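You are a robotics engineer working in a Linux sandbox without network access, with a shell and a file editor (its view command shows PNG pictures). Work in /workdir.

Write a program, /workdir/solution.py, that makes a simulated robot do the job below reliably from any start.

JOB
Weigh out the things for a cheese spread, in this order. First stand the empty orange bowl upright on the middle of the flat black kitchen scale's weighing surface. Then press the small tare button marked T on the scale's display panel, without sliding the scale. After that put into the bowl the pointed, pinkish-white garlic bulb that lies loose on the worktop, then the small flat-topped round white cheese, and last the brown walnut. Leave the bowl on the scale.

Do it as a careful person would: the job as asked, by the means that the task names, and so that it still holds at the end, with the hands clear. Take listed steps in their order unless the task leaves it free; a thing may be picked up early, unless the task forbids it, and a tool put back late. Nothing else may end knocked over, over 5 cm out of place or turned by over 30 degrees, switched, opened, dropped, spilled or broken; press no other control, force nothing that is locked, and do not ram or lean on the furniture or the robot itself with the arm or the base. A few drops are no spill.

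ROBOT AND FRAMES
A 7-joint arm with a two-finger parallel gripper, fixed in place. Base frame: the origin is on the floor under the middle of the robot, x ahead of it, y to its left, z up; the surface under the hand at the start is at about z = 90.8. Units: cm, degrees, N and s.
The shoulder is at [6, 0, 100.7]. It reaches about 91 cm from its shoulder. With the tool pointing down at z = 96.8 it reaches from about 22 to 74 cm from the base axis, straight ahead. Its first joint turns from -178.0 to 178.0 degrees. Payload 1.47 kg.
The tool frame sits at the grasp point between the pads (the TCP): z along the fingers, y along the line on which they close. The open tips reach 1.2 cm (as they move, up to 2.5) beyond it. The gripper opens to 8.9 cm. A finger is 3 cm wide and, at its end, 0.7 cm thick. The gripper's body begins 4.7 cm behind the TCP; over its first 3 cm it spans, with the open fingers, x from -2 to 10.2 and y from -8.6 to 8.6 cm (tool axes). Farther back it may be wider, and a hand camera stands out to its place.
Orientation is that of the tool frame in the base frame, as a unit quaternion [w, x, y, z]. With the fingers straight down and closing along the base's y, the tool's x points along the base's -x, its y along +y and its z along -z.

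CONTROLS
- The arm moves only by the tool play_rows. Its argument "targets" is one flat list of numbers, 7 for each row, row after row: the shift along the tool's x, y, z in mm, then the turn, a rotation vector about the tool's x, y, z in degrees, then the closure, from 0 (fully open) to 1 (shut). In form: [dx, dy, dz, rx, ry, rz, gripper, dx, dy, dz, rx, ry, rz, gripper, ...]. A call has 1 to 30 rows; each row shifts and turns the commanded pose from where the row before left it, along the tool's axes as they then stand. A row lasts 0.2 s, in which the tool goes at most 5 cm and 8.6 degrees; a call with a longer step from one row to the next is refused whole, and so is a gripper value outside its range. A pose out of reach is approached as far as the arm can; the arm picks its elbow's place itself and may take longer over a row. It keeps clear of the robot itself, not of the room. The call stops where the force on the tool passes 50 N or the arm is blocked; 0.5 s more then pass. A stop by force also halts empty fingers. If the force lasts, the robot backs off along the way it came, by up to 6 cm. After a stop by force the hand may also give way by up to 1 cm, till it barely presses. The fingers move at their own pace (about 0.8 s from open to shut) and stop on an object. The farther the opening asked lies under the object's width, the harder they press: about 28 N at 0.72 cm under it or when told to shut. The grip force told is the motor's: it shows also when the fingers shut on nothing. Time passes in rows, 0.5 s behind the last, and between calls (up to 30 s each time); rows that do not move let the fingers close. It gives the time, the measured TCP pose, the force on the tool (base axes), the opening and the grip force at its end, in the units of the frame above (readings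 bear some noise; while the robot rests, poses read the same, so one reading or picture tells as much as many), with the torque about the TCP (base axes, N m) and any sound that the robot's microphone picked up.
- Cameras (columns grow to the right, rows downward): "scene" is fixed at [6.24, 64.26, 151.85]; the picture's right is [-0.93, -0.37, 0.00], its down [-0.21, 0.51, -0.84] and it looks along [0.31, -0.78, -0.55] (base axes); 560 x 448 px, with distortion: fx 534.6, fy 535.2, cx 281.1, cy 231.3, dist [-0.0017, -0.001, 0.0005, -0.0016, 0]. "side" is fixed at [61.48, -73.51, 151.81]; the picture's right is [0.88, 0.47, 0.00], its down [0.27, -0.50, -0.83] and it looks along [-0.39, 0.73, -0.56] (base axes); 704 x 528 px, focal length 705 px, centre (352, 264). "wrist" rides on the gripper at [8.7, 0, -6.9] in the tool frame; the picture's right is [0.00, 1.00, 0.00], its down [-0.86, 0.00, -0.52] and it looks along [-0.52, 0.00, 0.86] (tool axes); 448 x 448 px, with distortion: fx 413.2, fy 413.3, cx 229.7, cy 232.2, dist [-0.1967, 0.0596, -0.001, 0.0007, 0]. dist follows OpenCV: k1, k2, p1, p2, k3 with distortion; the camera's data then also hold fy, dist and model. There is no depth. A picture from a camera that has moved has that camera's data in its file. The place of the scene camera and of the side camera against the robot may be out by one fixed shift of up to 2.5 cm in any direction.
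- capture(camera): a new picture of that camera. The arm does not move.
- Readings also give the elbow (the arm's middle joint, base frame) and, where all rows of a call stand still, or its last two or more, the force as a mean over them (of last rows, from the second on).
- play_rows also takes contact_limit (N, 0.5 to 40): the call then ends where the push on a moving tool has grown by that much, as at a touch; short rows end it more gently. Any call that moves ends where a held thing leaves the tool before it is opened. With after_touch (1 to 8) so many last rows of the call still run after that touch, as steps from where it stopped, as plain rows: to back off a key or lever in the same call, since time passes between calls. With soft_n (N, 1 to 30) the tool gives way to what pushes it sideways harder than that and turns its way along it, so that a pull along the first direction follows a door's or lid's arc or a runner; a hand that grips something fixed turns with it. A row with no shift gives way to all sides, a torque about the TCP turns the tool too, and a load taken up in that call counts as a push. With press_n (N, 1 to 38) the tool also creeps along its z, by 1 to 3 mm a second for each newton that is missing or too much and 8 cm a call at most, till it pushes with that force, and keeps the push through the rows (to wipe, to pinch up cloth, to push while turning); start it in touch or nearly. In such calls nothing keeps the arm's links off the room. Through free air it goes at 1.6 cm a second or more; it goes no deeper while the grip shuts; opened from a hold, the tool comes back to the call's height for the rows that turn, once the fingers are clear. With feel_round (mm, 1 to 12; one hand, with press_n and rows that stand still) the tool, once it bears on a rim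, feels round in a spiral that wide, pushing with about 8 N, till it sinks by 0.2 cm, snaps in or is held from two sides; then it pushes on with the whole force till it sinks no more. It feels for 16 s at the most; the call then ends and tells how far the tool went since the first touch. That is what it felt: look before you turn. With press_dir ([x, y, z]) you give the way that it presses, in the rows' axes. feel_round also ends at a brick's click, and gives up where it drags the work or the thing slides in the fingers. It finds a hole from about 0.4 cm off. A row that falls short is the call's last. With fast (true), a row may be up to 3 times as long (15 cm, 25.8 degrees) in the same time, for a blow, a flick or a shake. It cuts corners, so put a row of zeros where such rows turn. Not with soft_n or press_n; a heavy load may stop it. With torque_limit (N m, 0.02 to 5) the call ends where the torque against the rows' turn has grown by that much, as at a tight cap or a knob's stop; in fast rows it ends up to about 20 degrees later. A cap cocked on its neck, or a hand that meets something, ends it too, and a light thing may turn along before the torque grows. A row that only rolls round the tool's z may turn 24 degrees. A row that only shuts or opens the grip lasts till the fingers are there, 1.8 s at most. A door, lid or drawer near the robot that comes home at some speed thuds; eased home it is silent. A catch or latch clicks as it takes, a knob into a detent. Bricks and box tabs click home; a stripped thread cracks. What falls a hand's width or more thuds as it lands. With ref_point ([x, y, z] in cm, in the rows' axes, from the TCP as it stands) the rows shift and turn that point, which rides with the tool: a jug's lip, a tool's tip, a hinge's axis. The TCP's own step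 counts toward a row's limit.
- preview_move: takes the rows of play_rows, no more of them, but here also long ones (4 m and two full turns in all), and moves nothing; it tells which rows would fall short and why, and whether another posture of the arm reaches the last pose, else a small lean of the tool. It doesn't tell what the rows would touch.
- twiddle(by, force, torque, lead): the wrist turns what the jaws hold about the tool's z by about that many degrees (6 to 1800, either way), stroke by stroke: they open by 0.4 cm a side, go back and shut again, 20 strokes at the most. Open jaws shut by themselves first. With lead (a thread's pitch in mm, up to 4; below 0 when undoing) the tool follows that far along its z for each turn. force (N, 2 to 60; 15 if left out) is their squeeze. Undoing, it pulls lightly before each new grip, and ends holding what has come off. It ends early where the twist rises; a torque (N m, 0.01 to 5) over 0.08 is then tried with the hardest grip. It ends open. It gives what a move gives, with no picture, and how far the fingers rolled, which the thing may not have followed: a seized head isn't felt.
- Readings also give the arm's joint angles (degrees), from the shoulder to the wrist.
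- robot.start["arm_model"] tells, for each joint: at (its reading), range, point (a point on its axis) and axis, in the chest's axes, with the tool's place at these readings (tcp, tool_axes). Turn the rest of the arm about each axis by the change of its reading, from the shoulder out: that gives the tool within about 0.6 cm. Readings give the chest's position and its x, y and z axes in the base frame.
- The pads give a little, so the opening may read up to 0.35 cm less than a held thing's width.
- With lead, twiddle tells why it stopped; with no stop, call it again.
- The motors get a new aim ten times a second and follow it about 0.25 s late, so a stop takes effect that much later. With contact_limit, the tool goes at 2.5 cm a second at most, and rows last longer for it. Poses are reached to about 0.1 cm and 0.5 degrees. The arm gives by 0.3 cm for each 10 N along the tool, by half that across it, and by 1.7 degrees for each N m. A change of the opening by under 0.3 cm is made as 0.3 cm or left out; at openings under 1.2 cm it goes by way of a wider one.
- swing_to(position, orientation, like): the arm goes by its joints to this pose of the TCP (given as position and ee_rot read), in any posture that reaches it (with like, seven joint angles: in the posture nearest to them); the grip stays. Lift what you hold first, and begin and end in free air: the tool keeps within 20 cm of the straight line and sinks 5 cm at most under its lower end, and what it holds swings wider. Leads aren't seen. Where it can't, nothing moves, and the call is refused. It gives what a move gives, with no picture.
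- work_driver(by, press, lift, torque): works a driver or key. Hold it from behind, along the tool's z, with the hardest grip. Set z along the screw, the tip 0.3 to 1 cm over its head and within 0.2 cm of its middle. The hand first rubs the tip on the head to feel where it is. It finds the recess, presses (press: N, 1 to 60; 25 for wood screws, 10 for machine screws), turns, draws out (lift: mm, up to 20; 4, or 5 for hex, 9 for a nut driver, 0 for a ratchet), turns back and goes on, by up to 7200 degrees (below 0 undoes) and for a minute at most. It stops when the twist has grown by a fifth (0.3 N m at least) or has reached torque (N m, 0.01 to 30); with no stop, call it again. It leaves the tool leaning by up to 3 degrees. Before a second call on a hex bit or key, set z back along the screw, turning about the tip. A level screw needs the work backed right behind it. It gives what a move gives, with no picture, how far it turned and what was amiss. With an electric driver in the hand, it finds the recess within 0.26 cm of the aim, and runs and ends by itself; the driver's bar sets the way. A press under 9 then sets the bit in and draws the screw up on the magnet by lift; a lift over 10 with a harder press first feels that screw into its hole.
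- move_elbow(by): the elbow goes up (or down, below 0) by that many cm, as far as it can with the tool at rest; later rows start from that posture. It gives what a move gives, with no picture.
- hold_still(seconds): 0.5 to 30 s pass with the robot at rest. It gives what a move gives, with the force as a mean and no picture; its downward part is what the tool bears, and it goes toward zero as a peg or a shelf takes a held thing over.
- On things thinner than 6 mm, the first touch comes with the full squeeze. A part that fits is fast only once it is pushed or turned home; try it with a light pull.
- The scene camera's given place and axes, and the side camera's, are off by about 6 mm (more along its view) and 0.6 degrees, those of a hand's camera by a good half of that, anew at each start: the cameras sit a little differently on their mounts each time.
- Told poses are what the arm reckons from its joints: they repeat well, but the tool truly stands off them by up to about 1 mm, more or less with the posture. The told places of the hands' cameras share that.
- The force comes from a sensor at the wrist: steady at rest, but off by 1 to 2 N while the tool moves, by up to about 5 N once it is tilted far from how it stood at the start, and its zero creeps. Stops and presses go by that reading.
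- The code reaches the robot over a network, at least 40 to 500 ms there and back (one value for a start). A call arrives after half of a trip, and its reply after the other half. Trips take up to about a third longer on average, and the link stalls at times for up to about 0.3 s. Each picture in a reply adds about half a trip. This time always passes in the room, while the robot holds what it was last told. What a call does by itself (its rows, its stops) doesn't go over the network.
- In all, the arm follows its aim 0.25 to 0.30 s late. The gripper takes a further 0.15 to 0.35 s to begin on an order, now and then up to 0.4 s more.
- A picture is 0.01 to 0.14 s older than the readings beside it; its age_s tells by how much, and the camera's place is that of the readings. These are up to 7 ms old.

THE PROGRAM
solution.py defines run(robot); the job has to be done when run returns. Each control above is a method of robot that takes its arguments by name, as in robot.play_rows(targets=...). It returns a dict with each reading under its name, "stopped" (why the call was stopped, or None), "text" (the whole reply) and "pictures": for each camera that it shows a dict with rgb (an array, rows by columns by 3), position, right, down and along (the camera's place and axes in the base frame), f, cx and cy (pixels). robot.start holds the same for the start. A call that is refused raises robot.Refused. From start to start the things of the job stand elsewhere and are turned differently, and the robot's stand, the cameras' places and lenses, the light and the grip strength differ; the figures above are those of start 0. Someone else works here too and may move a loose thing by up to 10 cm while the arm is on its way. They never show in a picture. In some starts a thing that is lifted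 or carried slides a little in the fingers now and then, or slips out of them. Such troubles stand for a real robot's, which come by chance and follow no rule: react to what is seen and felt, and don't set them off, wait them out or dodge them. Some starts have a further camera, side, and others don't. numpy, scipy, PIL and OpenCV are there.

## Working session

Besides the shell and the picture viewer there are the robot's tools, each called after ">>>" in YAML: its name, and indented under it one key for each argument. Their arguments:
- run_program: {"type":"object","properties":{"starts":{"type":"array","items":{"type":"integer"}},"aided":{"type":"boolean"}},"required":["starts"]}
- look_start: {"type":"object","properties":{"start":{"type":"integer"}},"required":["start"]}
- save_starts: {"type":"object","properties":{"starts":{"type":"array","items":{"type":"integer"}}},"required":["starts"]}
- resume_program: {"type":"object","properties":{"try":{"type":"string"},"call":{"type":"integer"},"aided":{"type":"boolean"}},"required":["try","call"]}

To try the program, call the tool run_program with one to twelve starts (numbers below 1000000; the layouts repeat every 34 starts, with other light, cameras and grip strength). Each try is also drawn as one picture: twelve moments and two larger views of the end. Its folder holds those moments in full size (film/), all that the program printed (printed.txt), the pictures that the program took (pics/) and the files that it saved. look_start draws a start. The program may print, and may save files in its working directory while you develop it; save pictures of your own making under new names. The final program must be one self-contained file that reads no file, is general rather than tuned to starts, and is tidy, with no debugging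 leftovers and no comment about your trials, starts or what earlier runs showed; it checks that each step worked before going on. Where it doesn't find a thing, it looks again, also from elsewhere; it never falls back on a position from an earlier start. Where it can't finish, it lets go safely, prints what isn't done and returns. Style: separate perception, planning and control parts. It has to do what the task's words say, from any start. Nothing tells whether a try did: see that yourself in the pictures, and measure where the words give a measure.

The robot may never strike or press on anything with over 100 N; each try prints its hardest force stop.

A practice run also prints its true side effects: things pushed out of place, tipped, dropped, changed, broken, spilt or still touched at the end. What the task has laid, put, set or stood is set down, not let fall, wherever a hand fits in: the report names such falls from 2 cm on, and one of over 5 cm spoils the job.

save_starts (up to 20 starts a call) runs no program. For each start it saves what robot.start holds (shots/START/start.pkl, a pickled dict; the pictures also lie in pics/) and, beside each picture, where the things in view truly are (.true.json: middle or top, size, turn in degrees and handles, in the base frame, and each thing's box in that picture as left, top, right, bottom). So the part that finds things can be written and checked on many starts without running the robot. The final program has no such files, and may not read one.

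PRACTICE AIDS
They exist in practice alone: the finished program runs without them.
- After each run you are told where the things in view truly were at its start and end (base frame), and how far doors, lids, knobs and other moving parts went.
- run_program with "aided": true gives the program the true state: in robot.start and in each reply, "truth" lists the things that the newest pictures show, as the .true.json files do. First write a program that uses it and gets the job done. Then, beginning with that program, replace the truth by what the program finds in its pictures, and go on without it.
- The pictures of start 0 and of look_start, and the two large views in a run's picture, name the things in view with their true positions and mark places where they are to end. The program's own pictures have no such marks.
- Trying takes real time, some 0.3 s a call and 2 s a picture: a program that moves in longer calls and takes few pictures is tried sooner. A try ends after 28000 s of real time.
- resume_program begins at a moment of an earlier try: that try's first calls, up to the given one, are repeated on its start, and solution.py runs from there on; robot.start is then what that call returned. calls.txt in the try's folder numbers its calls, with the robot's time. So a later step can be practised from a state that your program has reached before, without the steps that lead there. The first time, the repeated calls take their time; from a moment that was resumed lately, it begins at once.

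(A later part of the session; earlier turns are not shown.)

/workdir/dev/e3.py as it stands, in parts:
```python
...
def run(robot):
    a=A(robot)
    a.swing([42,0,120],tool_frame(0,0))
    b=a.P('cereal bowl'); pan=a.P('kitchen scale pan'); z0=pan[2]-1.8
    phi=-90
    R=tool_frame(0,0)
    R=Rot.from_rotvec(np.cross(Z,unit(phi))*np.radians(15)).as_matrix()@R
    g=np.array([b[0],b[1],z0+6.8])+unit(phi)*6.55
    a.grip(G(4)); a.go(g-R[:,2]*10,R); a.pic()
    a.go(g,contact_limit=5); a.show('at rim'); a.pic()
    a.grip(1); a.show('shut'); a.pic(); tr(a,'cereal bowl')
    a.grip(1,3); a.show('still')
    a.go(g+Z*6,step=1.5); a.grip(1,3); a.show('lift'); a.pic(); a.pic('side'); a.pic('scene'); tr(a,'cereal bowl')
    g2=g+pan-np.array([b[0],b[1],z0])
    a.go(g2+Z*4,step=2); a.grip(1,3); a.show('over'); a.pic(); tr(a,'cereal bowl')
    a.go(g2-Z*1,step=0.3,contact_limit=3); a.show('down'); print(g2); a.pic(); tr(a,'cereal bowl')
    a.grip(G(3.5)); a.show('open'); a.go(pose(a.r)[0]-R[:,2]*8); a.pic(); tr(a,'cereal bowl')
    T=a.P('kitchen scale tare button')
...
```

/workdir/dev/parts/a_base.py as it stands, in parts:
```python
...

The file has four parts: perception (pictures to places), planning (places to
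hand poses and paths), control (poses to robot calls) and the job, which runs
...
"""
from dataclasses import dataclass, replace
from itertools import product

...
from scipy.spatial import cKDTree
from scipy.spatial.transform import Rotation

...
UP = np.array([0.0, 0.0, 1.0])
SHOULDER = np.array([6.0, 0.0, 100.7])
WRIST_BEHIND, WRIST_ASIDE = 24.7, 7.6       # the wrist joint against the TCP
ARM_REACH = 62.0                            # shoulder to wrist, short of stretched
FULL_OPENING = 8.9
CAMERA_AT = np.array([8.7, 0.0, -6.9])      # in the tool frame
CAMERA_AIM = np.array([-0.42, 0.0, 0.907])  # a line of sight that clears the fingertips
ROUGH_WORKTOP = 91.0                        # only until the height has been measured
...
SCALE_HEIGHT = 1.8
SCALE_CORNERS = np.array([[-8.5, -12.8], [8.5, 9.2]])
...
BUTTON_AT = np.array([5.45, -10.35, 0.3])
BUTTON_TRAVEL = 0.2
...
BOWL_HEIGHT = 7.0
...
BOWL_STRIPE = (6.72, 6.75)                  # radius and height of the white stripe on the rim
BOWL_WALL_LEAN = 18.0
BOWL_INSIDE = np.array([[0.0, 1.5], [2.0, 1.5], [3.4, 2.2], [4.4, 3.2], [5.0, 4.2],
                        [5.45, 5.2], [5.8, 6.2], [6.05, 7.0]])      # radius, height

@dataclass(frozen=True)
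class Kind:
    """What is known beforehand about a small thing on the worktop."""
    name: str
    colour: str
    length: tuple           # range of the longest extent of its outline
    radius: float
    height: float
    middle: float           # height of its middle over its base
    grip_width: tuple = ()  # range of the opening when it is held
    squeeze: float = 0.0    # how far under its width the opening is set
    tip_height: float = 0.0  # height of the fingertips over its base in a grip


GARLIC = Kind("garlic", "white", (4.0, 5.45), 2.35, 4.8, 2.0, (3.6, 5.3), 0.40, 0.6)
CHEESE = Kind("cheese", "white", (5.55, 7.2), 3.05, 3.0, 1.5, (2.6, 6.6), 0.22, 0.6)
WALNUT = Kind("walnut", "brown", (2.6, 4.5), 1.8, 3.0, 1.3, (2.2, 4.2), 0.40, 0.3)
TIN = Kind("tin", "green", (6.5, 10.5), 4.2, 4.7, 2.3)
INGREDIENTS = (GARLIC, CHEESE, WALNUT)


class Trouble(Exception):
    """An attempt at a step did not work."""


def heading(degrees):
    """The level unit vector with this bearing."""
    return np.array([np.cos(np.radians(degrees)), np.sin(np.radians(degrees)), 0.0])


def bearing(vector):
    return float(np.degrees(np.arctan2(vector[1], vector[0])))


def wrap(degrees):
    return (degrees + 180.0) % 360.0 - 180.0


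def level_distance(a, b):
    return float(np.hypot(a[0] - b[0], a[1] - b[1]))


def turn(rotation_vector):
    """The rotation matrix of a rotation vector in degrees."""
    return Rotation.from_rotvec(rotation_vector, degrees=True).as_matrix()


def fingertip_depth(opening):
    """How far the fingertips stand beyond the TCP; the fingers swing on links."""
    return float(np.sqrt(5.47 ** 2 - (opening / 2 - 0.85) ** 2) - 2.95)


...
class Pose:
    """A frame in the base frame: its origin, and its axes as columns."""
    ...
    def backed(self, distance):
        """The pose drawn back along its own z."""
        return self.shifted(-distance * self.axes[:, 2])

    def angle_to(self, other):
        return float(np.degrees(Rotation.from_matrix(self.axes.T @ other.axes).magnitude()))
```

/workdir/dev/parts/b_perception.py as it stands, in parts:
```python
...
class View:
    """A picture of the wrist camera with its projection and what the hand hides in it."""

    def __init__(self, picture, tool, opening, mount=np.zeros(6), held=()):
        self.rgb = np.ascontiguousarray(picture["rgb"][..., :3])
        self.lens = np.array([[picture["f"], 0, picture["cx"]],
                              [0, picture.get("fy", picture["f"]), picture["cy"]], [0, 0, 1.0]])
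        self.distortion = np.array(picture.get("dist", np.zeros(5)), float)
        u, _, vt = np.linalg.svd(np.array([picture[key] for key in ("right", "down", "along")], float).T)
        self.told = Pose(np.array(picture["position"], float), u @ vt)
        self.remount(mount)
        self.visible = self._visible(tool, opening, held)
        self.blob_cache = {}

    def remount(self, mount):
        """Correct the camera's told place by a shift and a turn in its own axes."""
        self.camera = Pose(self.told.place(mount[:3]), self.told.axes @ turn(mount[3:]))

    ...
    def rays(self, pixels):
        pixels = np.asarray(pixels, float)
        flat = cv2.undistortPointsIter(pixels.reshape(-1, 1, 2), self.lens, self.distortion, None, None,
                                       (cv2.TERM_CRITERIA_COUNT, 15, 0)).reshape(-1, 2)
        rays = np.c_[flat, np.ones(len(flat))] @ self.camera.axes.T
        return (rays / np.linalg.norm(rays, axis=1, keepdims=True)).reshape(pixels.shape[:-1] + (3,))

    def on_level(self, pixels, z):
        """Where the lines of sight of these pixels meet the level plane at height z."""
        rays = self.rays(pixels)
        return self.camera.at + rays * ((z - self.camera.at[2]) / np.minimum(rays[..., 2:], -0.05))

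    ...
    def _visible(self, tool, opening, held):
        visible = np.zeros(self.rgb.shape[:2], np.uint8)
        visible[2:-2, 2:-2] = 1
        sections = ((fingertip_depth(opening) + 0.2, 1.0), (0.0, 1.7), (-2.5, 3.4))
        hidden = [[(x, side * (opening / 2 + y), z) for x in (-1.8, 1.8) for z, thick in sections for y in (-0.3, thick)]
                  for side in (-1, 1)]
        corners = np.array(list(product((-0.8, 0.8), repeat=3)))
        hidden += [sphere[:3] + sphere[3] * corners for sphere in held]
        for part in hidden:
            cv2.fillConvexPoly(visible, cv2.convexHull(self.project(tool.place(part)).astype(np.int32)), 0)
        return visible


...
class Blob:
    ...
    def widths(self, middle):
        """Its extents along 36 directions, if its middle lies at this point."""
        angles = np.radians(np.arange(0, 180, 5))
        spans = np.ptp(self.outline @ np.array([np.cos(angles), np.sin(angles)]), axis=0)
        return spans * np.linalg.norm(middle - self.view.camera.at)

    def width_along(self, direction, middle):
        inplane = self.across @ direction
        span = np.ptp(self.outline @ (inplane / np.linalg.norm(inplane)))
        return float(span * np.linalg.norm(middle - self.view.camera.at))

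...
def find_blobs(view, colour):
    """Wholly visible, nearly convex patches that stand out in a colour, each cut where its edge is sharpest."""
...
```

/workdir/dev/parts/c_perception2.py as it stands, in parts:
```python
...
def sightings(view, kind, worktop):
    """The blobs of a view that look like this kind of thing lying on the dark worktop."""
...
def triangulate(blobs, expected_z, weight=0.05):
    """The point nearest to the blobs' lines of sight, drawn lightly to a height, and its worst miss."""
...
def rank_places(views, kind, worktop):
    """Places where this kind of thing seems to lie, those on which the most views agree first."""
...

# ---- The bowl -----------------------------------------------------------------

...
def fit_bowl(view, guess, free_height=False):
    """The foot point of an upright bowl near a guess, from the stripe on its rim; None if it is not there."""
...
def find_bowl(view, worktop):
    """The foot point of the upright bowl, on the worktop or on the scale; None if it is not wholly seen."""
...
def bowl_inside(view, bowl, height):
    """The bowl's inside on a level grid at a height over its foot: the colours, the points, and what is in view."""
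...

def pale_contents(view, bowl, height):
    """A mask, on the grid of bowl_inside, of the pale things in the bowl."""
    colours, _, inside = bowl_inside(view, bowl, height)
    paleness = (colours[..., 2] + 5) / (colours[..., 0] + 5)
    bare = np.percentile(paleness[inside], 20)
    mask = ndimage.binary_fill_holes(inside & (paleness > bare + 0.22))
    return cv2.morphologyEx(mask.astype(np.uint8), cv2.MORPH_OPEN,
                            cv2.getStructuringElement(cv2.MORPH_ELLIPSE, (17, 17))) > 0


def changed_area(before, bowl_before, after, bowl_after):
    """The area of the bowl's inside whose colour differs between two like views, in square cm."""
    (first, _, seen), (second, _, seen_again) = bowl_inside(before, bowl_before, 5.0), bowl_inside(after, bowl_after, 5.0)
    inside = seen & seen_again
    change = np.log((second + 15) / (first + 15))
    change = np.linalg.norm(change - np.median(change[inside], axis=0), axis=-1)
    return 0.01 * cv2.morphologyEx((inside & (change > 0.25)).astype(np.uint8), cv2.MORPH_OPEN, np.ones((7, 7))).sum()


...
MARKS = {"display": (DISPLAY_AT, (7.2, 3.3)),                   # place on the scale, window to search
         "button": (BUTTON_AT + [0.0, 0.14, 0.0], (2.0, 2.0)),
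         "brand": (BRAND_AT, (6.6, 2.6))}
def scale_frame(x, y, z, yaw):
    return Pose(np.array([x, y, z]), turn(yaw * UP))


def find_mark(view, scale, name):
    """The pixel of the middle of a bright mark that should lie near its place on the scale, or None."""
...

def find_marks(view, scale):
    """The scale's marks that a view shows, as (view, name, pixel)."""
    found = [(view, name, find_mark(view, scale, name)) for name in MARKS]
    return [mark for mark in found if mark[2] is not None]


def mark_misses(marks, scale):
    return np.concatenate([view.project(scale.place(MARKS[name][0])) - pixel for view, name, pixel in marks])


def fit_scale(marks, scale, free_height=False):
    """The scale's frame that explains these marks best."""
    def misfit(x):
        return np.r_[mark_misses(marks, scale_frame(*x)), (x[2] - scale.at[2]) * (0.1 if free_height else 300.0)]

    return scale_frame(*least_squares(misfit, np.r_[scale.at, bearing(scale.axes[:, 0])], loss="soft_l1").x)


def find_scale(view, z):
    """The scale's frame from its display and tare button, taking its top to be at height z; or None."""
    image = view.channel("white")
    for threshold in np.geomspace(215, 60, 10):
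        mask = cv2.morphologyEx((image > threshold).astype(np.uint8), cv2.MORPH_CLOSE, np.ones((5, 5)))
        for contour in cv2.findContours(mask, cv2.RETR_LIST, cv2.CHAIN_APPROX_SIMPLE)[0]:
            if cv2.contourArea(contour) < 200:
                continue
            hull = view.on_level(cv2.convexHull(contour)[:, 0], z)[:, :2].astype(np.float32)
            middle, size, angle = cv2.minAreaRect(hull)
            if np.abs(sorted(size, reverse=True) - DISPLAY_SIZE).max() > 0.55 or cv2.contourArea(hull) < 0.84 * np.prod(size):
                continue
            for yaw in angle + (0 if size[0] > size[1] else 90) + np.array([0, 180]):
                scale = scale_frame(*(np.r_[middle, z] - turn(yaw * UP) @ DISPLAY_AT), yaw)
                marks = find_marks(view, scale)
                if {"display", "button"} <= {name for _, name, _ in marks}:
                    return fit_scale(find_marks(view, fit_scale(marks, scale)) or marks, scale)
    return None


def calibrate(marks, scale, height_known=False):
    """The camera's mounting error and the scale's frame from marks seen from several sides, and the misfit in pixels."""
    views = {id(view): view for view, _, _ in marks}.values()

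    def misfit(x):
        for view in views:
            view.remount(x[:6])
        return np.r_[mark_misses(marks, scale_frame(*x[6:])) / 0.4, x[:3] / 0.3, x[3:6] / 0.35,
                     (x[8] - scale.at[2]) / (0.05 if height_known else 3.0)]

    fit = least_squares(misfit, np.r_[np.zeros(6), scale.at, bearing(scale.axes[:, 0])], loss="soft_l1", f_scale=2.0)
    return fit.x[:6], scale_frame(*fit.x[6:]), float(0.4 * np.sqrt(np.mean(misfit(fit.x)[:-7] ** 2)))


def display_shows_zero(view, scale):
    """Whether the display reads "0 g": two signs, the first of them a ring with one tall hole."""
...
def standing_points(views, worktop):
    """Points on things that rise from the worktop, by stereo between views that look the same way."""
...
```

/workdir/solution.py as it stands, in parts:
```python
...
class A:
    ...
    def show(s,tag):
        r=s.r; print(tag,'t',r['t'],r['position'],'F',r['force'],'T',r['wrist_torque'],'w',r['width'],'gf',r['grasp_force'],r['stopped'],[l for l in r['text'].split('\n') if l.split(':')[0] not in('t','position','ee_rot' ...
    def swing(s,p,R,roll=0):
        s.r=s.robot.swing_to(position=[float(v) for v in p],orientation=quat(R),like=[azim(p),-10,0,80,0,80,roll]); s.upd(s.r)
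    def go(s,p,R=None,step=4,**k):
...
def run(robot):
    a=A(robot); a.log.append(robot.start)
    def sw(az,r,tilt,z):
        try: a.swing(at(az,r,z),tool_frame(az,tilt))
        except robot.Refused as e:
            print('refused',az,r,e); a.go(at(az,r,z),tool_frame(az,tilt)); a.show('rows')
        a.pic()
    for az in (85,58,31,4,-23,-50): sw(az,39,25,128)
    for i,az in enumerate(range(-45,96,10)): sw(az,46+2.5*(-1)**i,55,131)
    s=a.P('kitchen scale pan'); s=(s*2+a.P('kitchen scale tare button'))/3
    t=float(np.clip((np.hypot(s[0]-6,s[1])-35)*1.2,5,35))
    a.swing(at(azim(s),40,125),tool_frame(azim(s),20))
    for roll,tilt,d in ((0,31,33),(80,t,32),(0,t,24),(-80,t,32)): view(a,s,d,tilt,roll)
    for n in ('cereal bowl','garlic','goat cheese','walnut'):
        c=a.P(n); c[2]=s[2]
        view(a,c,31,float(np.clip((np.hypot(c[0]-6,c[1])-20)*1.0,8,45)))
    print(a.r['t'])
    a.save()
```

View /workdir/dev/m1.png

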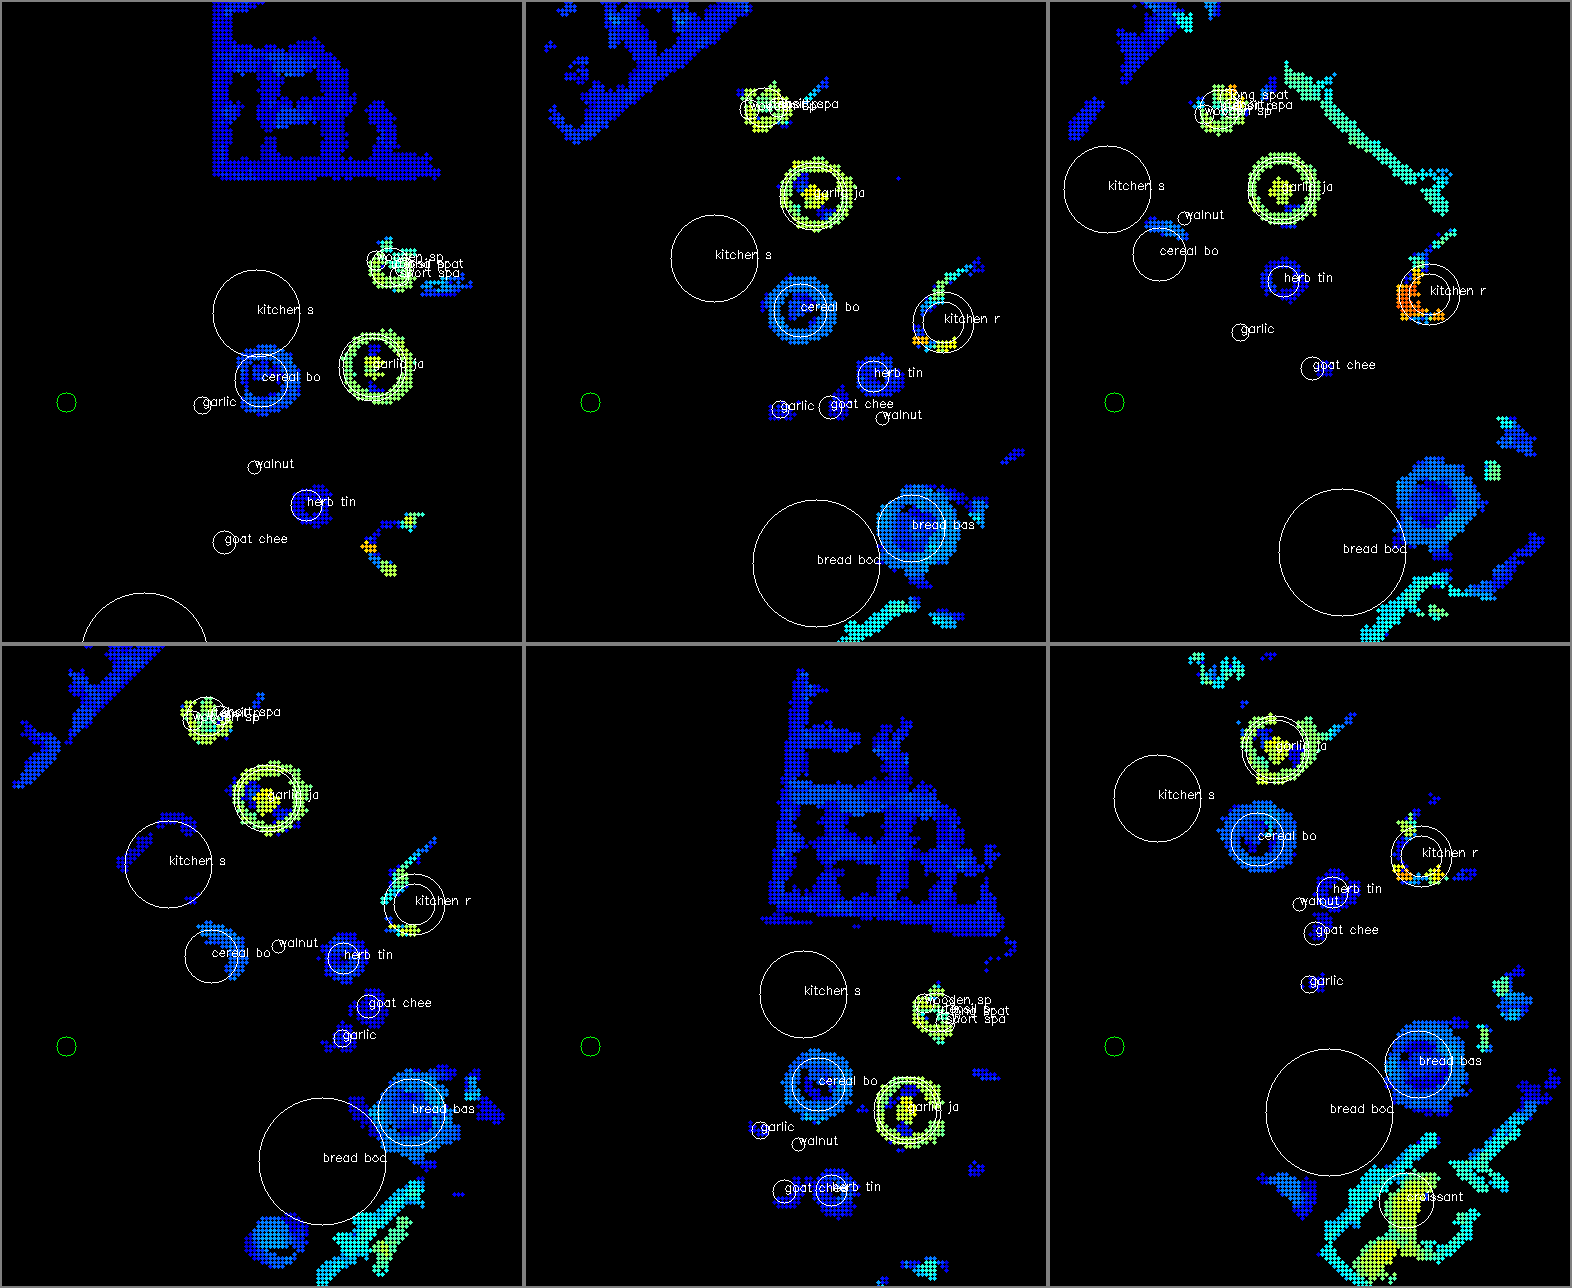

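```bash
cd /workdir && python3 - <<'E'
a=open('dev/parts/a_base.py').read()
a=a.replace('from dataclasses import dataclass, replace\nfrom itertools import product','from dataclasses import dataclass, field\nfrom functools import partial\nfrom itertools import islice, product')
i=a.index('@dataclass(frozen=True)\nclass Kind'); j=a.index('class Trouble')
a=a[:i]+'''@dataclass(frozen=True)
class Kind:
    """What is known beforehand about a small thing on the worktop."""
    name: str
    colour: str
    length: tuple           # range of the longest extent of its outline
    radius: float
    height: float
    middle: float           # height of its middle over its base
    roundness: float = 1.0  # of its side view: 1 for an ellipse, near 0 for a box
    least_width: float = 0.0
    squeeze: float = 0.0    # how far under its width the opening is set
    tip_height: float = 0.0  # height of the fingertips over its base in a grip


GARLIC = Kind("garlic", "white", (4.0, 5.45), 2.35, 4.8, 2.0, 0.9, 3.4, 0.40, 0.8)
CHEESE = Kind("cheese", "white", (5.55, 7.2), 3.05, 3.0, 1.5, 0.3, 2.5, 0.20, 0.7)
WALNUT = Kind("walnut", "brown", (2.6, 4.5), 1.7, 3.0, 1.4, 1.0, 2.1, 0.40, 0.45)
TIN = Kind("tin", "green", (6.5, 10.5), 4.2, 4.7, 2.3)
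KINDS = (GARLIC, CHEESE, WALNUT, TIN)


'''+a[j:]
a=a.replace('''def wrap(degrees):''','''def azimuth(point):
    """The bearing of a point from the shoulder."""
    return bearing(point - SHOULDER)


def wrap(degrees):''')
a=a.rstrip('\n')+'''


@dataclass
class Scene:
    """What has been found out about the worktop."""
    worktop: float = ROUGH_WORKTOP
    scale: Pose = None
    bowl: np.ndarray = None                                     # the middle of its base
    contents: np.ndarray = None                                 # points on top of what it holds, against its base
    places: dict = field(default_factory=dict)                  # kind: the middle of that thing
    standing: np.ndarray = field(default_factory=lambda: np.zeros((0, 3)))    # points on everything else

    def over_scale(self, point):
        local = self.scale.local(point)[:2]
        return bool(np.all(local > SCALE_CORNERS[0]) and np.all(local < SCALE_CORNERS[1]))

    def base_under(self, point):
        return self.worktop + SCALE_HEIGHT * self.over_scale(point)


'''
open('dev/parts/a_base.py','w').write(a)

b=open('dev/parts/b_perception.py').read()
b=b.replace('mount=np.zeros(6), held=()):','mount=np.zeros(6), held=None):')
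b=b.replace('''        corners = np.array(list(product((-0.8, 0.8), repeat=3)))
        hidden += [sphere[:3] + sphere[3] * corners for sphere in held]
        for part in hidden:
''','''        for part in hidden if held is None else hidden + [held]:
''')
open('dev/parts/b_perception.py','w').write(b)

c=open('dev/parts/c_perception2.py').read()
c=c.replace('''def find_marks(view, scale):
    """The scale's marks that a view shows, as (view, name, pixel)."""
    found = [(view, name, find_mark(view, scale, name)) for name in MARKS]''','''def find_marks(view, scale, names=tuple(MARKS)):
    """The scale's marks that a view shows, as (view, name, pixel)."""
    found = [(view, name, find_mark(view, scale, name)) for name in names]''')
c=c.replace('''                marks = find_marks(view, scale)
                if {"display", "button"} <= {name for _, name, _ in marks}:
                    return fit_scale(find_marks(view, fit_scale(marks, scale)) or marks, scale)
''','''                marks = find_marks(view, scale, ("display", "button"))
                if len(marks) == 2:
                    return fit_scale(marks, scale)
''')
c=c.replace('''def fit_scale(marks, scale, free_height=False):
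    """The scale's frame that explains these marks best."""
    def misfit(x):
        return np.r_[mark_misses(marks, scale_frame(*x)), (x[2] - scale.at[2]) * (0.1 if free_height else 300.0)]

    return scale_frame(*least_squares(misfit, np.r_[scale.at, bearing(scale.axes[:, 0])], loss="soft_l1").x)
''','''def fit_scale(marks, scale):
    """The scale's frame, at the same height, that explains these marks best."""
    def frame(x):
        return scale_frame(x[0], x[1], scale.at[2], x[2])

    return frame(least_squares(lambda x: mark_misses(marks, frame(x)), [*scale.at[:2], bearing(scale.axes[:, 0])]).x)
''')
c=c.replace('def calibrate(marks, scale, height_known=False):','def calibrate(marks, scale):').replace('''x[3:6] / 0.35,
                     (x[8] - scale.at[2]) / (0.05 if height_known else 3.0)]''','''x[3:6] / 0.35, (x[8] - scale.at[2]) / 3.0]''')
i=c.index('def pale_contents'); j=c.index('def changed_area')
c=c[:i]+'''def pale_contents(view, bowl, middle, radius):
    """Points, against the bowl's base, on the pale things in it, taken as rounded bodies with their middle at a height."""
    colours, points, inside = bowl_inside(view, bowl, middle)
    paleness = (colours[..., 2] + 5) / (colours[..., 0] + 5)
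    mask = ndimage.binary_fill_holes(inside & (paleness > np.percentile(paleness[inside], 20) + 0.22))
    mask = cv2.morphologyEx(mask.astype(np.uint8), cv2.MORPH_OPEN, cv2.getStructuringElement(cv2.MORPH_ELLIPSE, (17, 17))) > 0
    inward = np.minimum(0.1 * ndimage.distance_transform_edt(mask)[mask], radius)
    return points[mask] - bowl + np.outer(np.sqrt(radius ** 2 - (radius - inward) ** 2), UP)


'''+c[j:]
open('dev/parts/c_perception2.py','w').write(c)
E
cat > dev/parts/d_planning.py <<'E'


# =============================================================================
# Planning
# =============================================================================

# ---- Shapes -------------------------------------------------------------------

def solid(spacing, *sections):
    """Points that fill a body with rectangular sections (z, least x, most x, least y, most y)."""
    def steps(first, last, length):
        return np.linspace(first, last, 1 + int(np.ceil(abs(length) / spacing)))

    return np.array([(x, y, z) for first, last in zip(sections, sections[1:])
                     for z, x0, x1, y0, y1 in steps(first, last, last[0] - first[0])
                     for x, y in product(steps(x0, x1, x1 - x0), steps(y0, y1, y1 - y0))])


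def revolved(profile):
    """Points on the surface of revolution through these (radius, height) pairs."""
    return np.array([radius * heading(angle) + height * UP for radius, height in profile for angle in range(0, 360, 15)])


HAND_BODY = np.vstack([
    solid(1.6, (-4.7, -2.0, 2.0, -4.0, 4.0), (-8.5, -3.0, 3.0, -5.5, 5.5), (-15.0, -3.8, 3.8, -5.0, 5.0)),
    solid(1.6, (-5.3, 8.0, 10.2, -2.2, 2.2), (-9.0, 5.5, 11.4, -2.4, 2.4), (-14.0, 3.0, 6.0, -2.0, 2.0)),
    solid(1.6, (-7.5, -6.0, -3.0, -2.5, 2.5), (-10.0, -7.3, -3.0, -3.0, 3.0), (-13.0, -6.0, -3.0, -2.5, 2.5)),
    solid(2.2, (-15.0, -4.3, 4.3, -4.3, 4.3), (-29.0, -4.3, 4.3, -4.3, 4.3))])
BOWL_OUTSIDE = revolved([(1.0, 0.0), (2.8, 0.0), (4.0, 1.0), (5.0, 2.2), (5.8, 3.7), (6.4, 5.3), (6.85, BOWL_HEIGHT)])


def hand_points(opening):
    """Points that fill the hand, in the tool frame."""
    half, tip = opening / 2, fingertip_depth(opening)
    finger = np.vstack([
        solid(0.75, (tip, -1.5, 1.5, half, half + 0.7), (tip - 2.0, -1.5, 1.5, half, half + 0.9),
              (tip - 3.7, -1.5, 1.5, half, half + 1.4)),
        solid(1.4, (tip - 3.7, -1.5, 1.5, half, half + 1.6), (-6.0, -2.0, 2.0, half, half + 4.2), (-8.5, -2.0, 2.0, 4.0, 5.5))])
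    return np.vstack([finger, finger * [1, -1, 1], HAND_BODY])


def thing_points(kind):
    """Points on a small thing as it lies, against its middle."""
    angles = np.radians(np.linspace(-89, 89, 13))
    return revolved(zip(kind.radius * np.cos(angles) ** kind.roundness,
                        kind.middle * np.sign(angles) * np.abs(np.sin(angles)) ** kind.roundness))


class Terrain:
    """A height map of all that stands on the worktop, but for what is left out: "scale", "bowl" or a kind."""
    CELL, CORNER, SHAPE = 0.2, np.array([-50.0, -100.0]), (1050, 850)

    def __init__(self, scene, without=()):
        self.worktop = scene.worktop
        self.heights = np.zeros(self.SHAPE, np.float32)
        self.widened = {}
        # Tall things may carry thin parts, such as spoons, that stereo does not show.
        discs = [(point, 1.0, point[2] + 1.0 if point[2] < scene.worktop + 12 else scene.worktop + 34)
                 for point in scene.standing]
        discs += [(place, kind.radius, place[2] - kind.middle + kind.height)
                  for kind, place in scene.places.items() if kind not in without]
        if scene.scale is not None and "scale" not in without:
            (x0, y0), (x1, y1) = SCALE_CORNERS
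            corners = scene.scale.place([(x0, y0, 0), (x1, y0, 0), (x1, y1, 0), (x0, y1, 0)])
            cv2.fillConvexPoly(self.heights, np.int32(self._cells(corners)), scene.scale.at[2])
        for middle, radius, top in sorted(discs, key=lambda disc: disc[2]):
            cv2.circle(self.heights, self._cells(middle).tolist(), round(radius / self.CELL), float(top), -1)
        if scene.bowl is not None and "bowl" not in without:
            self._add_bowl(scene)

    def _cells(self, points):
        cells = np.rint((points[..., :2] - self.CORNER) / self.CELL).astype(int)
        return np.clip(cells, 0, np.array(self.SHAPE[::-1]) - 1)

    def _add_bowl(self, scene):
        offsets = np.array([(x, y, 0.0) for x, y in product(np.arange(-7, 7, self.CELL / 2), repeat=2)])
        radii = np.linalg.norm(offsets, axis=1)
        points = (offsets + np.outer(np.interp(radii, *BOWL_INSIDE.T), UP))[radii < BOWL_OUTSIDE[:, 0].max()]
        if scene.contents is not None:
            points = np.vstack([points, scene.contents])
        columns, rows = self._cells(scene.bowl + points).T
        np.maximum.at(self.heights, (rows, columns), scene.bowl[2] + points[:, 2])

    def rise(self, points, margin):
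        """How far a cloud of points (the last two axes) has to go up to clear all things by a margin."""
        if margin not in self.widened:
            size = 1 + 2 * round(margin / self.CELL)
            self.widened[margin] = cv2.dilate(self.heights, cv2.getStructuringElement(cv2.MORPH_ELLIPSE, (size, size)))
        cells = self._cells(points)
        return (self.widened[margin][cells[..., 1], cells[..., 0]] + margin - points[..., 2]).max(-1)

    def crowding(self, points):
        """A cost that grows as a cloud of points comes near a thing; infinite if it touches one."""
        for margin, cost in ((3.0, 0.0), (2.0, 0.3), (1.2, 1.0), (0.6, 2.5), (0.0, 6.0)):
            if self.rise(points, margin) <= 0:
                return cost
        return np.inf


# ---- Poses and routes ---------------------------------------------------------

FINGERS_DOWN = np.diag([1.0, -1.0, -1.0])
MOST_ROLL = 120


def hand_axes(yaw, lean=0.0, toward=0.0):
    """Tool axes with the camera on the side of the bearing yaw and the fingers leant toward another bearing."""
    return turn(lean * np.cross(heading(toward), UP)) @ turn(yaw * UP) @ FINGERS_DOWN


def roll_and_lean(pose):
    """A pose's turn about the vertical against the arm's direction, and its lean as the hand sees it."""
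    axis = np.cross(-UP, pose.axes[:, 2])
    lean = axis * np.degrees(np.arccos(np.clip(-pose.axes[2, 2], -1, 1))) / max(np.linalg.norm(axis), 1e-9)
    yaw = bearing(turn(-lean) @ pose.axes[:, 0])
    return wrap(azimuth(pose.at) - yaw), turn(-yaw * UP) @ lean


def strain(pose):
    """A cost that grows toward the limits of the arm; infinite beyond them."""
    outward, fingers = heading(azimuth(pose.at)), pose.axes[:, 2]
    aside = outward - (outward @ fingers) * fingers
    wrist = pose.at - WRIST_BEHIND * fingers - WRIST_ASIDE * aside / np.linalg.norm(aside) - SHOULDER
    stretch, roll = np.linalg.norm(wrist), abs(roll_and_lean(pose)[0])
    if not 22 < stretch < ARM_REACH or wrist @ outward < 8 or roll > MOST_ROLL + 15:
        return np.inf
    return 0.15 * max(0, stretch - ARM_REACH + 6, 27 - stretch) + 0.003 * roll + 0.05 * max(0, roll - MOST_ROLL + 20)


def best_first(options):
    """The feasible ones of these (cost, option) pairs, cheapest first."""
    return [option for cost, option in sorted(options, key=lambda pair: pair[0]) if np.isfinite(cost)]


def blend(start, goal, pull):
    """Closely spaced poses along the line between two poses, bent toward the robot by pull."""
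    (first_roll, first_lean), (last_roll, last_lean) = roll_and_lean(start), roll_and_lean(goal)
    first_yaw, last_yaw = azimuth(start.at) - first_roll, azimuth(goal.at) - last_roll
    count = max((np.linalg.norm(goal.at - start.at) + 2 * pull) / 1.5,
                (abs(last_yaw - first_yaw) + np.linalg.norm(last_lean - first_lean)) / 6)
    poses = []
    for share in np.linspace(0, 1, 2 + int(count)):
        at = start.at + share * (goal.at - start.at)
        axes = turn((first_yaw + share * (last_yaw - first_yaw)) * UP) @ turn(first_lean + share * (last_lean - first_lean))
        poses.append(Pose(at - pull * np.sin(np.pi * share) * heading(azimuth(at)), axes @ FINGERS_DOWN))
    return poses


def routes(terrain, start, goal, points, margin=2.4):
    """Paths to a goal that take these points of the tool frame over everything, the easiest first."""
    options = []
    for pull in (0, 8, 16, -8):
        poses = blend(start, goal, pull)
        clouds = np.array([pose.place(points) for pose in poses])
        heights = np.array([pose.at[2] for pose in poses])
        needed = heights + np.maximum(terrain.rise(clouds, margin), terrain.worktop + margin - clouds[..., 2].min(1))
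        apart = np.abs(np.subtract.outer(*2 * [np.arange(len(poses))]))
        lifts = np.maximum((needed - 2.5 * np.maximum(apart - 1, 0)).max(1) - heights, 0)
        path = [pose.shifted(lift * UP) for pose, lift in zip(poses, lifts)] + [goal]
        within_reach = all(np.isfinite(strain(pose)) for pose in path[2:])
        options.append((lifts.max() + 0.6 * abs(pull) if within_reach else np.inf, path))
    return best_first(options)


# ---- Where to look from -------------------------------------------------------

def ring_pose(bearing_from_shoulder, radius, tilt, height):
    at = SHOULDER * [1, 1, 0] + radius * heading(bearing_from_shoulder) + (ROUGH_WORKTOP + height) * UP
    return Pose(at, hand_axes(bearing_from_shoulder, tilt, bearing_from_shoulder))


def survey_rings(offset):
    """A ring of poses that shows the near worktop, and a denser one for the far part and for stereo."""
    return ([ring_pose(angle + offset, 39, 25, 37) for angle in range(85, -51, -27)],
            [ring_pose(angle + offset, 46 + 2.5 * (-1) ** i, 55, 40) for i, angle in enumerate(range(-45, 96, 10))])


def look_pose(target, distance, tilt, roll):
    axes = hand_axes(azimuth(target) - roll, tilt, azimuth(target))
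    return Pose(target - axes @ (CAMERA_AT + distance * CAMERA_AIM), axes)


def look_poses(terrain, target, distance, tilt=None):
    """Free poses that show a place from above: from straight over it, then from other sides."""
    radius = level_distance(target, SHOULDER)
    tilt = np.clip(radius - 20, 8, max(28, radius - 35)) if tilt is None else tilt
    rolled = np.clip(1.2 * (radius - 35), 5, 45)
    hand = hand_points(FULL_OPENING)
    for lean, roll in ((tilt, 0), (rolled, 75), (rolled, -75), (tilt + 16, 0), (tilt - 16, 0)):
        options = [look_pose(target, distance + farther, lean + steeper, roll)
                   for farther, steeper in product((0, 7, -5), (0, 10, -10))]
        yield from islice((pose for pose in options
                           if np.isfinite(strain(pose)) and terrain.rise(pose.place(hand), 3.0) < 0), 1)


def mark_pose(hover, scale, name, bowl_side):
    """The hand, held as it is, moved to see a mark of the scale past the bowl that it carries."""
    sight = np.array([-0.33, -0.12 * bowl_side, 0.94])
    return hover.shifted(scale.place(MARKS[name][0]) - hover.place(CAMERA_AT + 20.5 * sight))


# ---- Grips, presses and places ------------------------------------------------

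@dataclass(frozen=True)
class Grip:
    pose: Pose
    opening: float          # on the way in
    hover: Pose             # just clear of the thing
    middle: np.ndarray      # the thing's middle, or the bowl's base, in the tool frame
    points: np.ndarray      # the thing's shape in the tool frame
    width: float

    def shifted(self, shift):
        return replace(self, pose=self.pose.shifted(shift), hover=self.hover.shifted(shift))


def rim_grips(terrain, bowl):
    """Pinches on the bowl's rim, with the fingers along its wall."""
    opening, options = 4.2, []
    hand = hand_points(opening)
    for side, way, pitch in product(range(0, 360, 15), (-90, 90), (0, 20, -20)):
        axes = hand_axes(side + way, BOWL_WALL_LEAN, side + 180) @ turn([0, pitch, 0])
        pose = Pose(bowl + 6.55 * heading(side) + 6.8 * UP, axes)
        grip = Grip(pose, opening, pose.backed(5.0), pose.local(bowl), pose.local(bowl + BOWL_OUTSIDE), 0.7)
        crowding = terrain.crowding(np.vstack([pose.place(hand), grip.hover.place(hand)]))
        options.append((crowding + strain(pose) + strain(grip.hover) + 0.08 * abs(pitch), grip))
    return best_first(options)


def bowl_settings(terrain, grip, foot):
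    """Poses that stand the held bowl upright on a point."""
    options = []
    for yaw in range(0, 360, 15):
        axes = turn(yaw * UP) @ grip.pose.axes
        pose = Pose(foot - axes @ grip.middle, axes)
        crowding = terrain.crowding(pose.place(hand_points(grip.opening)))
        options.append((crowding + strain(pose) + strain(pose.shifted(5 * UP)) + 0.003 * abs(wrap(yaw)), pose))
    return best_first(options)


def button_presses(terrain, scale):
    """Poses at which the shut fingertips just meet the tare button."""
    hand, options = hand_points(0.0), []
    for yaw, pitch in product(range(0, 360, 15), (0, 15, 30)):
        axes = hand_axes(yaw, pitch, yaw)
        pose = Pose(scale.place(BUTTON_AT) - axes @ [-1.3 * np.sign(pitch), 0, fingertip_depth(0.0)], axes)
        options.append((terrain.crowding(pose.place(hand)) + strain(pose) + 0.08 * pitch, pose))
    return best_first(options)


def thing_grips(terrain, kind, middle, blob):
    """Grips from above with a level line of closing, across the thing's narrow side where there is room."""
    shape, options = middle + thing_points(kind), []
    for yaw in range(0, 360, 15):
        width = blob.width_along(heading(yaw + 90), middle)
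        opening = min(width + 2.4, FULL_OPENING)
        hand = hand_points(opening)
        for pitch in (0, 12, 24, 36, -12, -24):
            axes, lean, aside = hand_axes(yaw, pitch, yaw), np.radians(pitch), 0.02 * pitch
            past_middle = (kind.middle - kind.tip_height - (1.5 - abs(aside)) * abs(np.sin(lean))) / np.cos(lean)
            pose = Pose(middle - axes @ [-aside, 0, fingertip_depth(width) - past_middle], axes)
            hover = pose.shifted((kind.height + 1.0 - kind.tip_height) * UP)
            cost = terrain.crowding(pose.place(hand)) + strain(pose) + strain(hover) + 0.03 * abs(pitch) + 1.5 * width
            options.append((cost, Grip(pose, opening, hover, pose.local(middle), pose.local(shape), width)))
    return best_first(options)


def bowl_places(terrain, bowl, grip, release, leave_room):
    """The lowest poses in the bowl for a held thing at which the fingers can still open, with their room to spare."""
    hand = hand_points(release) - grip.middle
    spots = np.array([(x, y, 0.0) for x, y in product(np.arange(-3.6, 3.7, 0.3), repeat=2) if np.hypot(x, y) < 3.7])
    outward = azimuth(bowl)
    wishes = np.linalg.norm(spots + 1.5 * heading(outward), axis=1) * (1.5 if leave_room else 0.0)
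    held_pitch = -roll_and_lean(grip.pose)[1][1]
    options = []
    for roll, pitch in product(range(-105, 106, 15), (held_pitch, 0, 15, 30, 42)):
        axes = hand_axes(outward - roll, pitch, outward - roll)
        for_hand = terrain.rise(bowl + spots[:, None] + hand @ axes.T, 0.2)
        for_thing = terrain.rise(bowl + spots[:, None] + (grip.points - grip.middle) @ axes.T, 0.0)
        heights = np.maximum(for_hand, for_thing)
        costs = heights + 0.7 * (heights - for_thing) + wishes
        best = costs.argmin()
        pose = Pose(bowl + spots[best] + heights[best] * UP - axes @ grip.middle, axes)
        cost = costs[best] + strain(pose) + strain(pose.shifted(8 * UP)) + (0.03 if leave_room else 0.008) * abs(pitch - held_pitch)
        options.append((cost, (pose, heights[best] - for_hand[best])))
    return best_first(options)
E
sed -i 's/from dataclasses import dataclass, field/from dataclasses import dataclass, field, replace/' dev/parts/a_base.py
cat > dev/parts/e_control.py <<'E'


# =============================================================================
# Control
# =============================================================================

class Arm:
    """The robot's controls in terms of poses and openings."""
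    MOST_ROWS = 30

    def __init__(self, robot):
        self.robot = robot
        self.reading = robot.start
        self.opening = FULL_OPENING         # as last asked for

    @property
    def pose(self):
        w, x, y, z = self.reading["ee_rot"]
        return Pose(np.array(self.reading["position"], float), Rotation.from_quat([x, y, z, w]).as_matrix())

    @property
    def width(self):
        return float(self.reading["width"])

    @property
    def gripping(self):
        return self.reading["grasp_force"] > 1.2 and self.width > 0.3

    def picture(self):
        return self.robot.capture(camera="wrist")["pictures"]["wrist"]

    def _rows(self, poses):
        closure = float(np.clip(1 - self.opening / FULL_OPENING, 0, 1))
        return [[*(10 * last.local(pose.at)).tolist(),
                 *Rotation.from_matrix(last.axes.T @ pose.axes).as_rotvec(degrees=True).tolist(), closure]
                for last, pose in zip([self.pose] + poses, poses)]

    def _paced(self, path, step):
        """Poses along a path, a row apart, for rows that go this far at the most."""
        path = [self.pose] + path
        lengths = [max(np.linalg.norm(b.at - a.at) / step, a.angle_to(b) / 7.5, 1e-6) for a, b in zip(path, path[1:])]
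        marks = np.r_[0, np.cumsum(lengths)]
        times = np.linspace(0, marks[-1], 1 + int(np.ceil(marks[-1])))[1:]
        places = np.array([np.interp(times, marks, column) for column in np.array([pose.at for pose in path]).T]).T
        turns = Slerp(marks, Rotation.from_matrix([pose.axes for pose in path]))(times).as_matrix()
        return [Pose(at, axes) for at, axes in zip(places, turns)]

    def can_follow(self, path):
        picks = np.unique(np.linspace(0, len(path) - 1, self.MOST_ROWS).round().astype(int))
        try:
            reply = self.robot.preview_move(targets=sum(self._rows([path[i] for i in picks]), []))
        except self.robot.Refused:
            return False
        return "every row is in reach" in reply["text"]

    def play(self, path, step, **guard):
        """Move along a path; tell why the move was stopped, if it was."""
        rows = self._rows(self._paced(path, step))
        for first in range(0, len(rows), self.MOST_ROWS):
            self.reading = self.robot.play_rows(targets=sum(rows[first:first + self.MOST_ROWS], []), **guard)
            if self.reading["stopped"]:
                break
        return self.reading["stopped"]

    def follow(self, path, step):
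        """Move along a path through free air to its end."""
        stopped = self.play(path, step)
        if not stopped and 0.2 < np.linalg.norm(self.pose.at - path[-1].at) < 1.5:
            stopped = self.play(path[-1:], step)
        if stopped or np.linalg.norm(self.pose.at - path[-1].at) > 1.5:
            raise Trouble(f"a move did not reach its end ({stopped or 'out of reach'})")

    def feel_toward(self, goal, step, force, expected=0.0):
        """Move toward a pose until a touch, and tell how far short of it that was.

        A stop earlier than the expected distance is believed only if it comes again at the same place.
        """
        short = np.inf
        for _ in range(6):
            touched, before = self.play([goal], step, contact_limit=force), short
            short = float(np.linalg.norm(self.pose.at - goal.at))
            if not touched or short < expected or before - short < 0.25:
                break
        return short

    def set_opening(self, opening):
        """Bring the fingers to an opening; a small change goes by way of a wider one, as it would not be made exactly."""
        if 0.02 < abs(opening - self.opening) < 0.32 and opening < FULL_OPENING - 0.7:
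            self.set_opening(max(opening, self.opening) + 0.35)
        self.opening = float(np.clip(opening, 0, FULL_OPENING))
        self.reading = self.robot.play_rows(targets=2 * self._rows([self.pose])[0])

    def close_gently(self, widest, narrowest, squeeze):
        """Close in small steps until the fingers meet something, then squeeze it by this much; tell if they hold."""
        for opening in np.arange(min(widest, self.opening - 0.35), narrowest, -min(squeeze + 0.02, 0.33)):
            self.set_opening(opening)
            if self.gripping:
                break
        for _ in range(3):
            if self.gripping and self.width - self.opening < 0.75 * squeeze:
                self.set_opening(self.width - squeeze)
        return self.gripping

    def swing(self, pose):
        """Go to a pose high over the worktop in the arm's plain posture; tell if that could be done."""
        x, y, z, w = Rotation.from_matrix(pose.axes).as_quat().tolist()
        try:
            self.reading = self.robot.swing_to(position=pose.at.tolist(), orientation=[w, x, y, z],
                                               like=[azimuth(pose.at), -10, 0, 80, 0, 80, 0])
        except self.robot.Refused:
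            return False
        return True
E
sed -i 's/from scipy.spatial.transform import Rotation$/from scipy.spatial.transform import Rotation, Slerp/' dev/parts/a_base.py
cat > dev/parts/f_job.py <<'E'


# =============================================================================
# The job
# =============================================================================

class Job:
    ATTEMPTS = 5
    CENTRED = 0.7           # how near the middle of the scale the bowl has to stand

    def __init__(self, robot):
        self.arm = Arm(robot)
        self.scene = Scene()
        self.mount = np.zeros(6)
        self.held = None            # the kind or "bowl", and its grip
        self.candidates = {}        # kind: further places where the last survey may have shown it
        self.surveys = 0
        self.presses = 0
        self.last_look = None       # the view of the bowl, and its place, when the last step was found done

    # ---- Getting about --------------------------------------------------------

    def view(self):
        return View(self.arm.picture(), self.arm.pose, self.arm.width, self.mount, self.held and self.held[1].points)

    def try_travel(self, goal, then=(), without=()):
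        """Go to a pose over everything, if a route leads there and the poses that come next are in reach."""
        points = hand_points(self.arm.width)
        if self.held:
            points = np.vstack([points, self.held[1].points])
        for path in routes(Terrain(self.scene, without), self.arm.pose, goal, points)[:2]:
            if self.arm.can_follow(path + list(then)):
                self.arm.follow(path, 2.5 if self.held else 4.0)
                self.check_hold()
                return True
        return False

    def travel_to_first(self, options, poses_of, without=()):
        """Go to the first pose of the first option that can be reached, and return that option."""
        for option in options[:12]:
            goal, *then = poses_of(option)
            if self.try_travel(goal, then, without):
                return option
        raise Trouble("no way to get there was found")

    def lift(self, height):
        self.arm.follow([self.arm.pose.shifted(height * UP)], 1.0)
        self.check_hold()

    def check_hold(self):
        if self.held and not self.arm.gripping:
            raise Trouble("it slipped from the fingers")

    def go_high(self, direction):
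        """Take the hand high over the worktop, with the arm in its plain posture."""
        self.try_travel(ring_pose(azimuth(self.arm.pose.at), 42, 22, 36))
        if self.arm.pose.at[2] > self.scene.worktop + 30:
            self.arm.swing(ring_pose(direction, 42, 22, 36))

    # ---- Looking --------------------------------------------------------------

    def views_of(self, target, distance, tilt=None):
        """Pictures of a place from one side after another."""
        for pose in look_poses(Terrain(self.scene), target, distance, tilt):
            if self.try_travel(pose):
                if self.arm.opening < FULL_OPENING:
                    self.arm.set_opening(FULL_OPENING)
                yield self.view()

    def sweep(self):
        """Pictures of the whole worktop, from other places each time: the near ones and the far ones."""
        if self.surveys:
            self.go_high(azimuth(self.arm.pose.at))
        offset = (0, -5, 6, -11)[self.surveys % 4]
        self.surveys += 1
        return [[self.view() for pose in ring if self.arm.swing(pose)] for ring in survey_rings(offset)]

    def survey(self):
        """Find the scale, measure the worktop's height and the camera's mounting on it, and map the rest."""
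        near, far = self.sweep()
        z = ROUGH_WORKTOP + SCALE_HEIGHT
        found = [(view, find_scale(view, z)) for view in near + far]
        found = [(view, scale) for view, scale in found if scale]
        if not found:
            raise Trouble("the scale was not seen")
        scale = found[0][1]
        target = scale.place(BUTTON_AT / 3)
        self.scene = Scene(standing=standing_points(far, ROUGH_WORKTOP))
        self.go_high(azimuth(target))
        for view in islice(self.views_of(target, 32), 4):
            found.append((view, find_scale(view, z)))
        marks = [mark for view, seen in found if seen for mark in find_marks(view, seen)]
        self.mount, scale, misfit = calibrate(marks, scale)
        if len(marks) < 7 or misfit > 1.5:
            raise Trouble("the views of the scale do not agree")
        for view in near + far:
            view.remount(self.mount)
        self.scene = Scene(scale.at[2] - SCALE_HEIGHT, scale, standing=self.scene.standing)
        self.note_places(near + far)
        self.scene.standing = fixed_points(self.scene)

    def note_places(self, views, kinds=KINDS):
        """Take the places of the loose things from a survey's pictures."""
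        bowls = [foot for foot in (find_bowl(view, self.scene.worktop) for view in views) if foot is not None]
        if bowls:
            self.scene.bowl = np.median(bowls, axis=0)
        for kind in kinds:
            self.candidates[kind] = [place for place in rank_places(views, kind, self.scene.worktop)
                                     if lies_loose(self.scene, place)]
            self.next_candidate(kind)

    def next_candidate(self, kind):
        self.scene.places.pop(kind, None)
        if self.candidates[kind]:
            self.scene.places[kind] = self.candidates[kind].pop(0)

    def look_at_scale(self):
        """Find the scale anew, and the bowl if it is in the picture; return the picture and the bowl seen in it."""
        scene = self.scene
        for view in self.views_of(scene.scale.place([1.0, -4.0, 2.0]), 33, 28):
            scale = find_scale(view, scene.scale.at[2])
            if scale:
                scene.scale = scale
                return view, self.see_bowl(view)
        for view in sum(self.sweep(), []):
            scene.scale = find_scale(view, scene.scale.at[2]) or scene.scale
        raise Trouble("the scale is not where it was")

    def see_bowl(self, view):
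        """Note and return the place of the upright bowl, if this view shows it."""
        foot = find_bowl(view, self.scene.worktop)
        if foot is None or abs(foot[2] - self.scene.base_under(foot)) > 1.0:
            return None
        foot = fit_bowl(view, np.r_[foot[:2], self.scene.base_under(foot)])
        if foot is not None:
            self.scene.bowl = foot
        return foot

    def locate_bowl(self):
        for _ in range(2):
            if self.scene.bowl is not None:
                for view in self.views_of(self.scene.bowl + 4 * UP, 34):
                    if self.see_bowl(view) is not None:
                        return
            self.note_places(sum(self.sweep(), []), ())
        raise Trouble("the bowl was not found standing upright")

    def nearest_sighting(self, view, kind, place):
        """The blob of this kind that is nearest to a place, not farther than a thing may have been moved."""
        z = self.scene.base_under(place) + kind.middle
        blobs = [blob for blob in sightings(view, kind, z - kind.middle)
                 if level_distance(blob.at(z), place) < 14 and lies_loose(self.scene, blob.at(z))]
        return min(blobs, key=lambda blob: level_distance(blob.at(z), place), default=None)

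    def confirm(self, kind):
        """Look at a thing from above until two views agree on its place; return the steeper one's blob."""
        scene, blobs = self.scene, []
        for view in self.views_of(scene.places[kind], 30):
            blob = self.nearest_sighting(view, kind, scene.places[kind])
            if blob:
                z = scene.base_under(blob.at(scene.worktop + kind.middle)) + kind.middle
                for other in blobs:
                    middle, miss = triangulate([other, blob], z)
                    if miss < 0.5 and -1.2 < middle[2] - z < 2.0:
                        scene.places[kind] = np.r_[middle[:2], z]
                        return min((other, blob), key=lambda one: one.view.rays(one.pixel)[2])
                blobs.insert(0, blob)
        return None

    def locate(self, kind):
        for sweeps_left in (2, 1, 0):
            while kind in self.scene.places:
                blob = self.confirm(kind)
                if blob:
                    return blob
                self.next_candidate(kind)
            if sweeps_left:
                self.note_places(sum(self.sweep(), []), (kind,))
        raise Trouble("it was not found on the worktop")

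    # ---- Taking and letting go ------------------------------------------------

    def reach_in(self, grip):
        if self.arm.feel_toward(grip.pose, 0.3, 3.0, expected=0.5) > 0.6:
            raise Trouble("the fingers met something on the way in")

    def set_down(self, pose, beyond, force):
        """Lower the held thing to a pose, or a little beyond, until it is borne; tell how far above that it ended."""
        if self.arm.feel_toward(pose.shifted(1.2 * UP), 0.3, force + 1.0) < 0.4:
            self.arm.feel_toward(pose.shifted(-beyond * UP), 0.08, force, expected=beyond + 0.8)
        self.check_hold()
        return self.arm.pose.at[2] - pose.at[2]

    def let_go(self):
        """Open the fingers just enough, and draw them back."""
        (thing, grip), self.held = self.held, None
        if thing == "bowl":
            self.arm.set_opening(grip.opening)
            self.arm.follow([self.arm.pose.backed(5.0)], 1.0)
        else:
            self.arm.set_opening(self.arm.width + RELEASE)
            self.arm.follow([self.arm.pose.shifted(1.2 * UP)], 0.3)
            self.arm.set_opening(self.arm.opening + 0.6)
            self.lift(5.0)

    def note_release(self):
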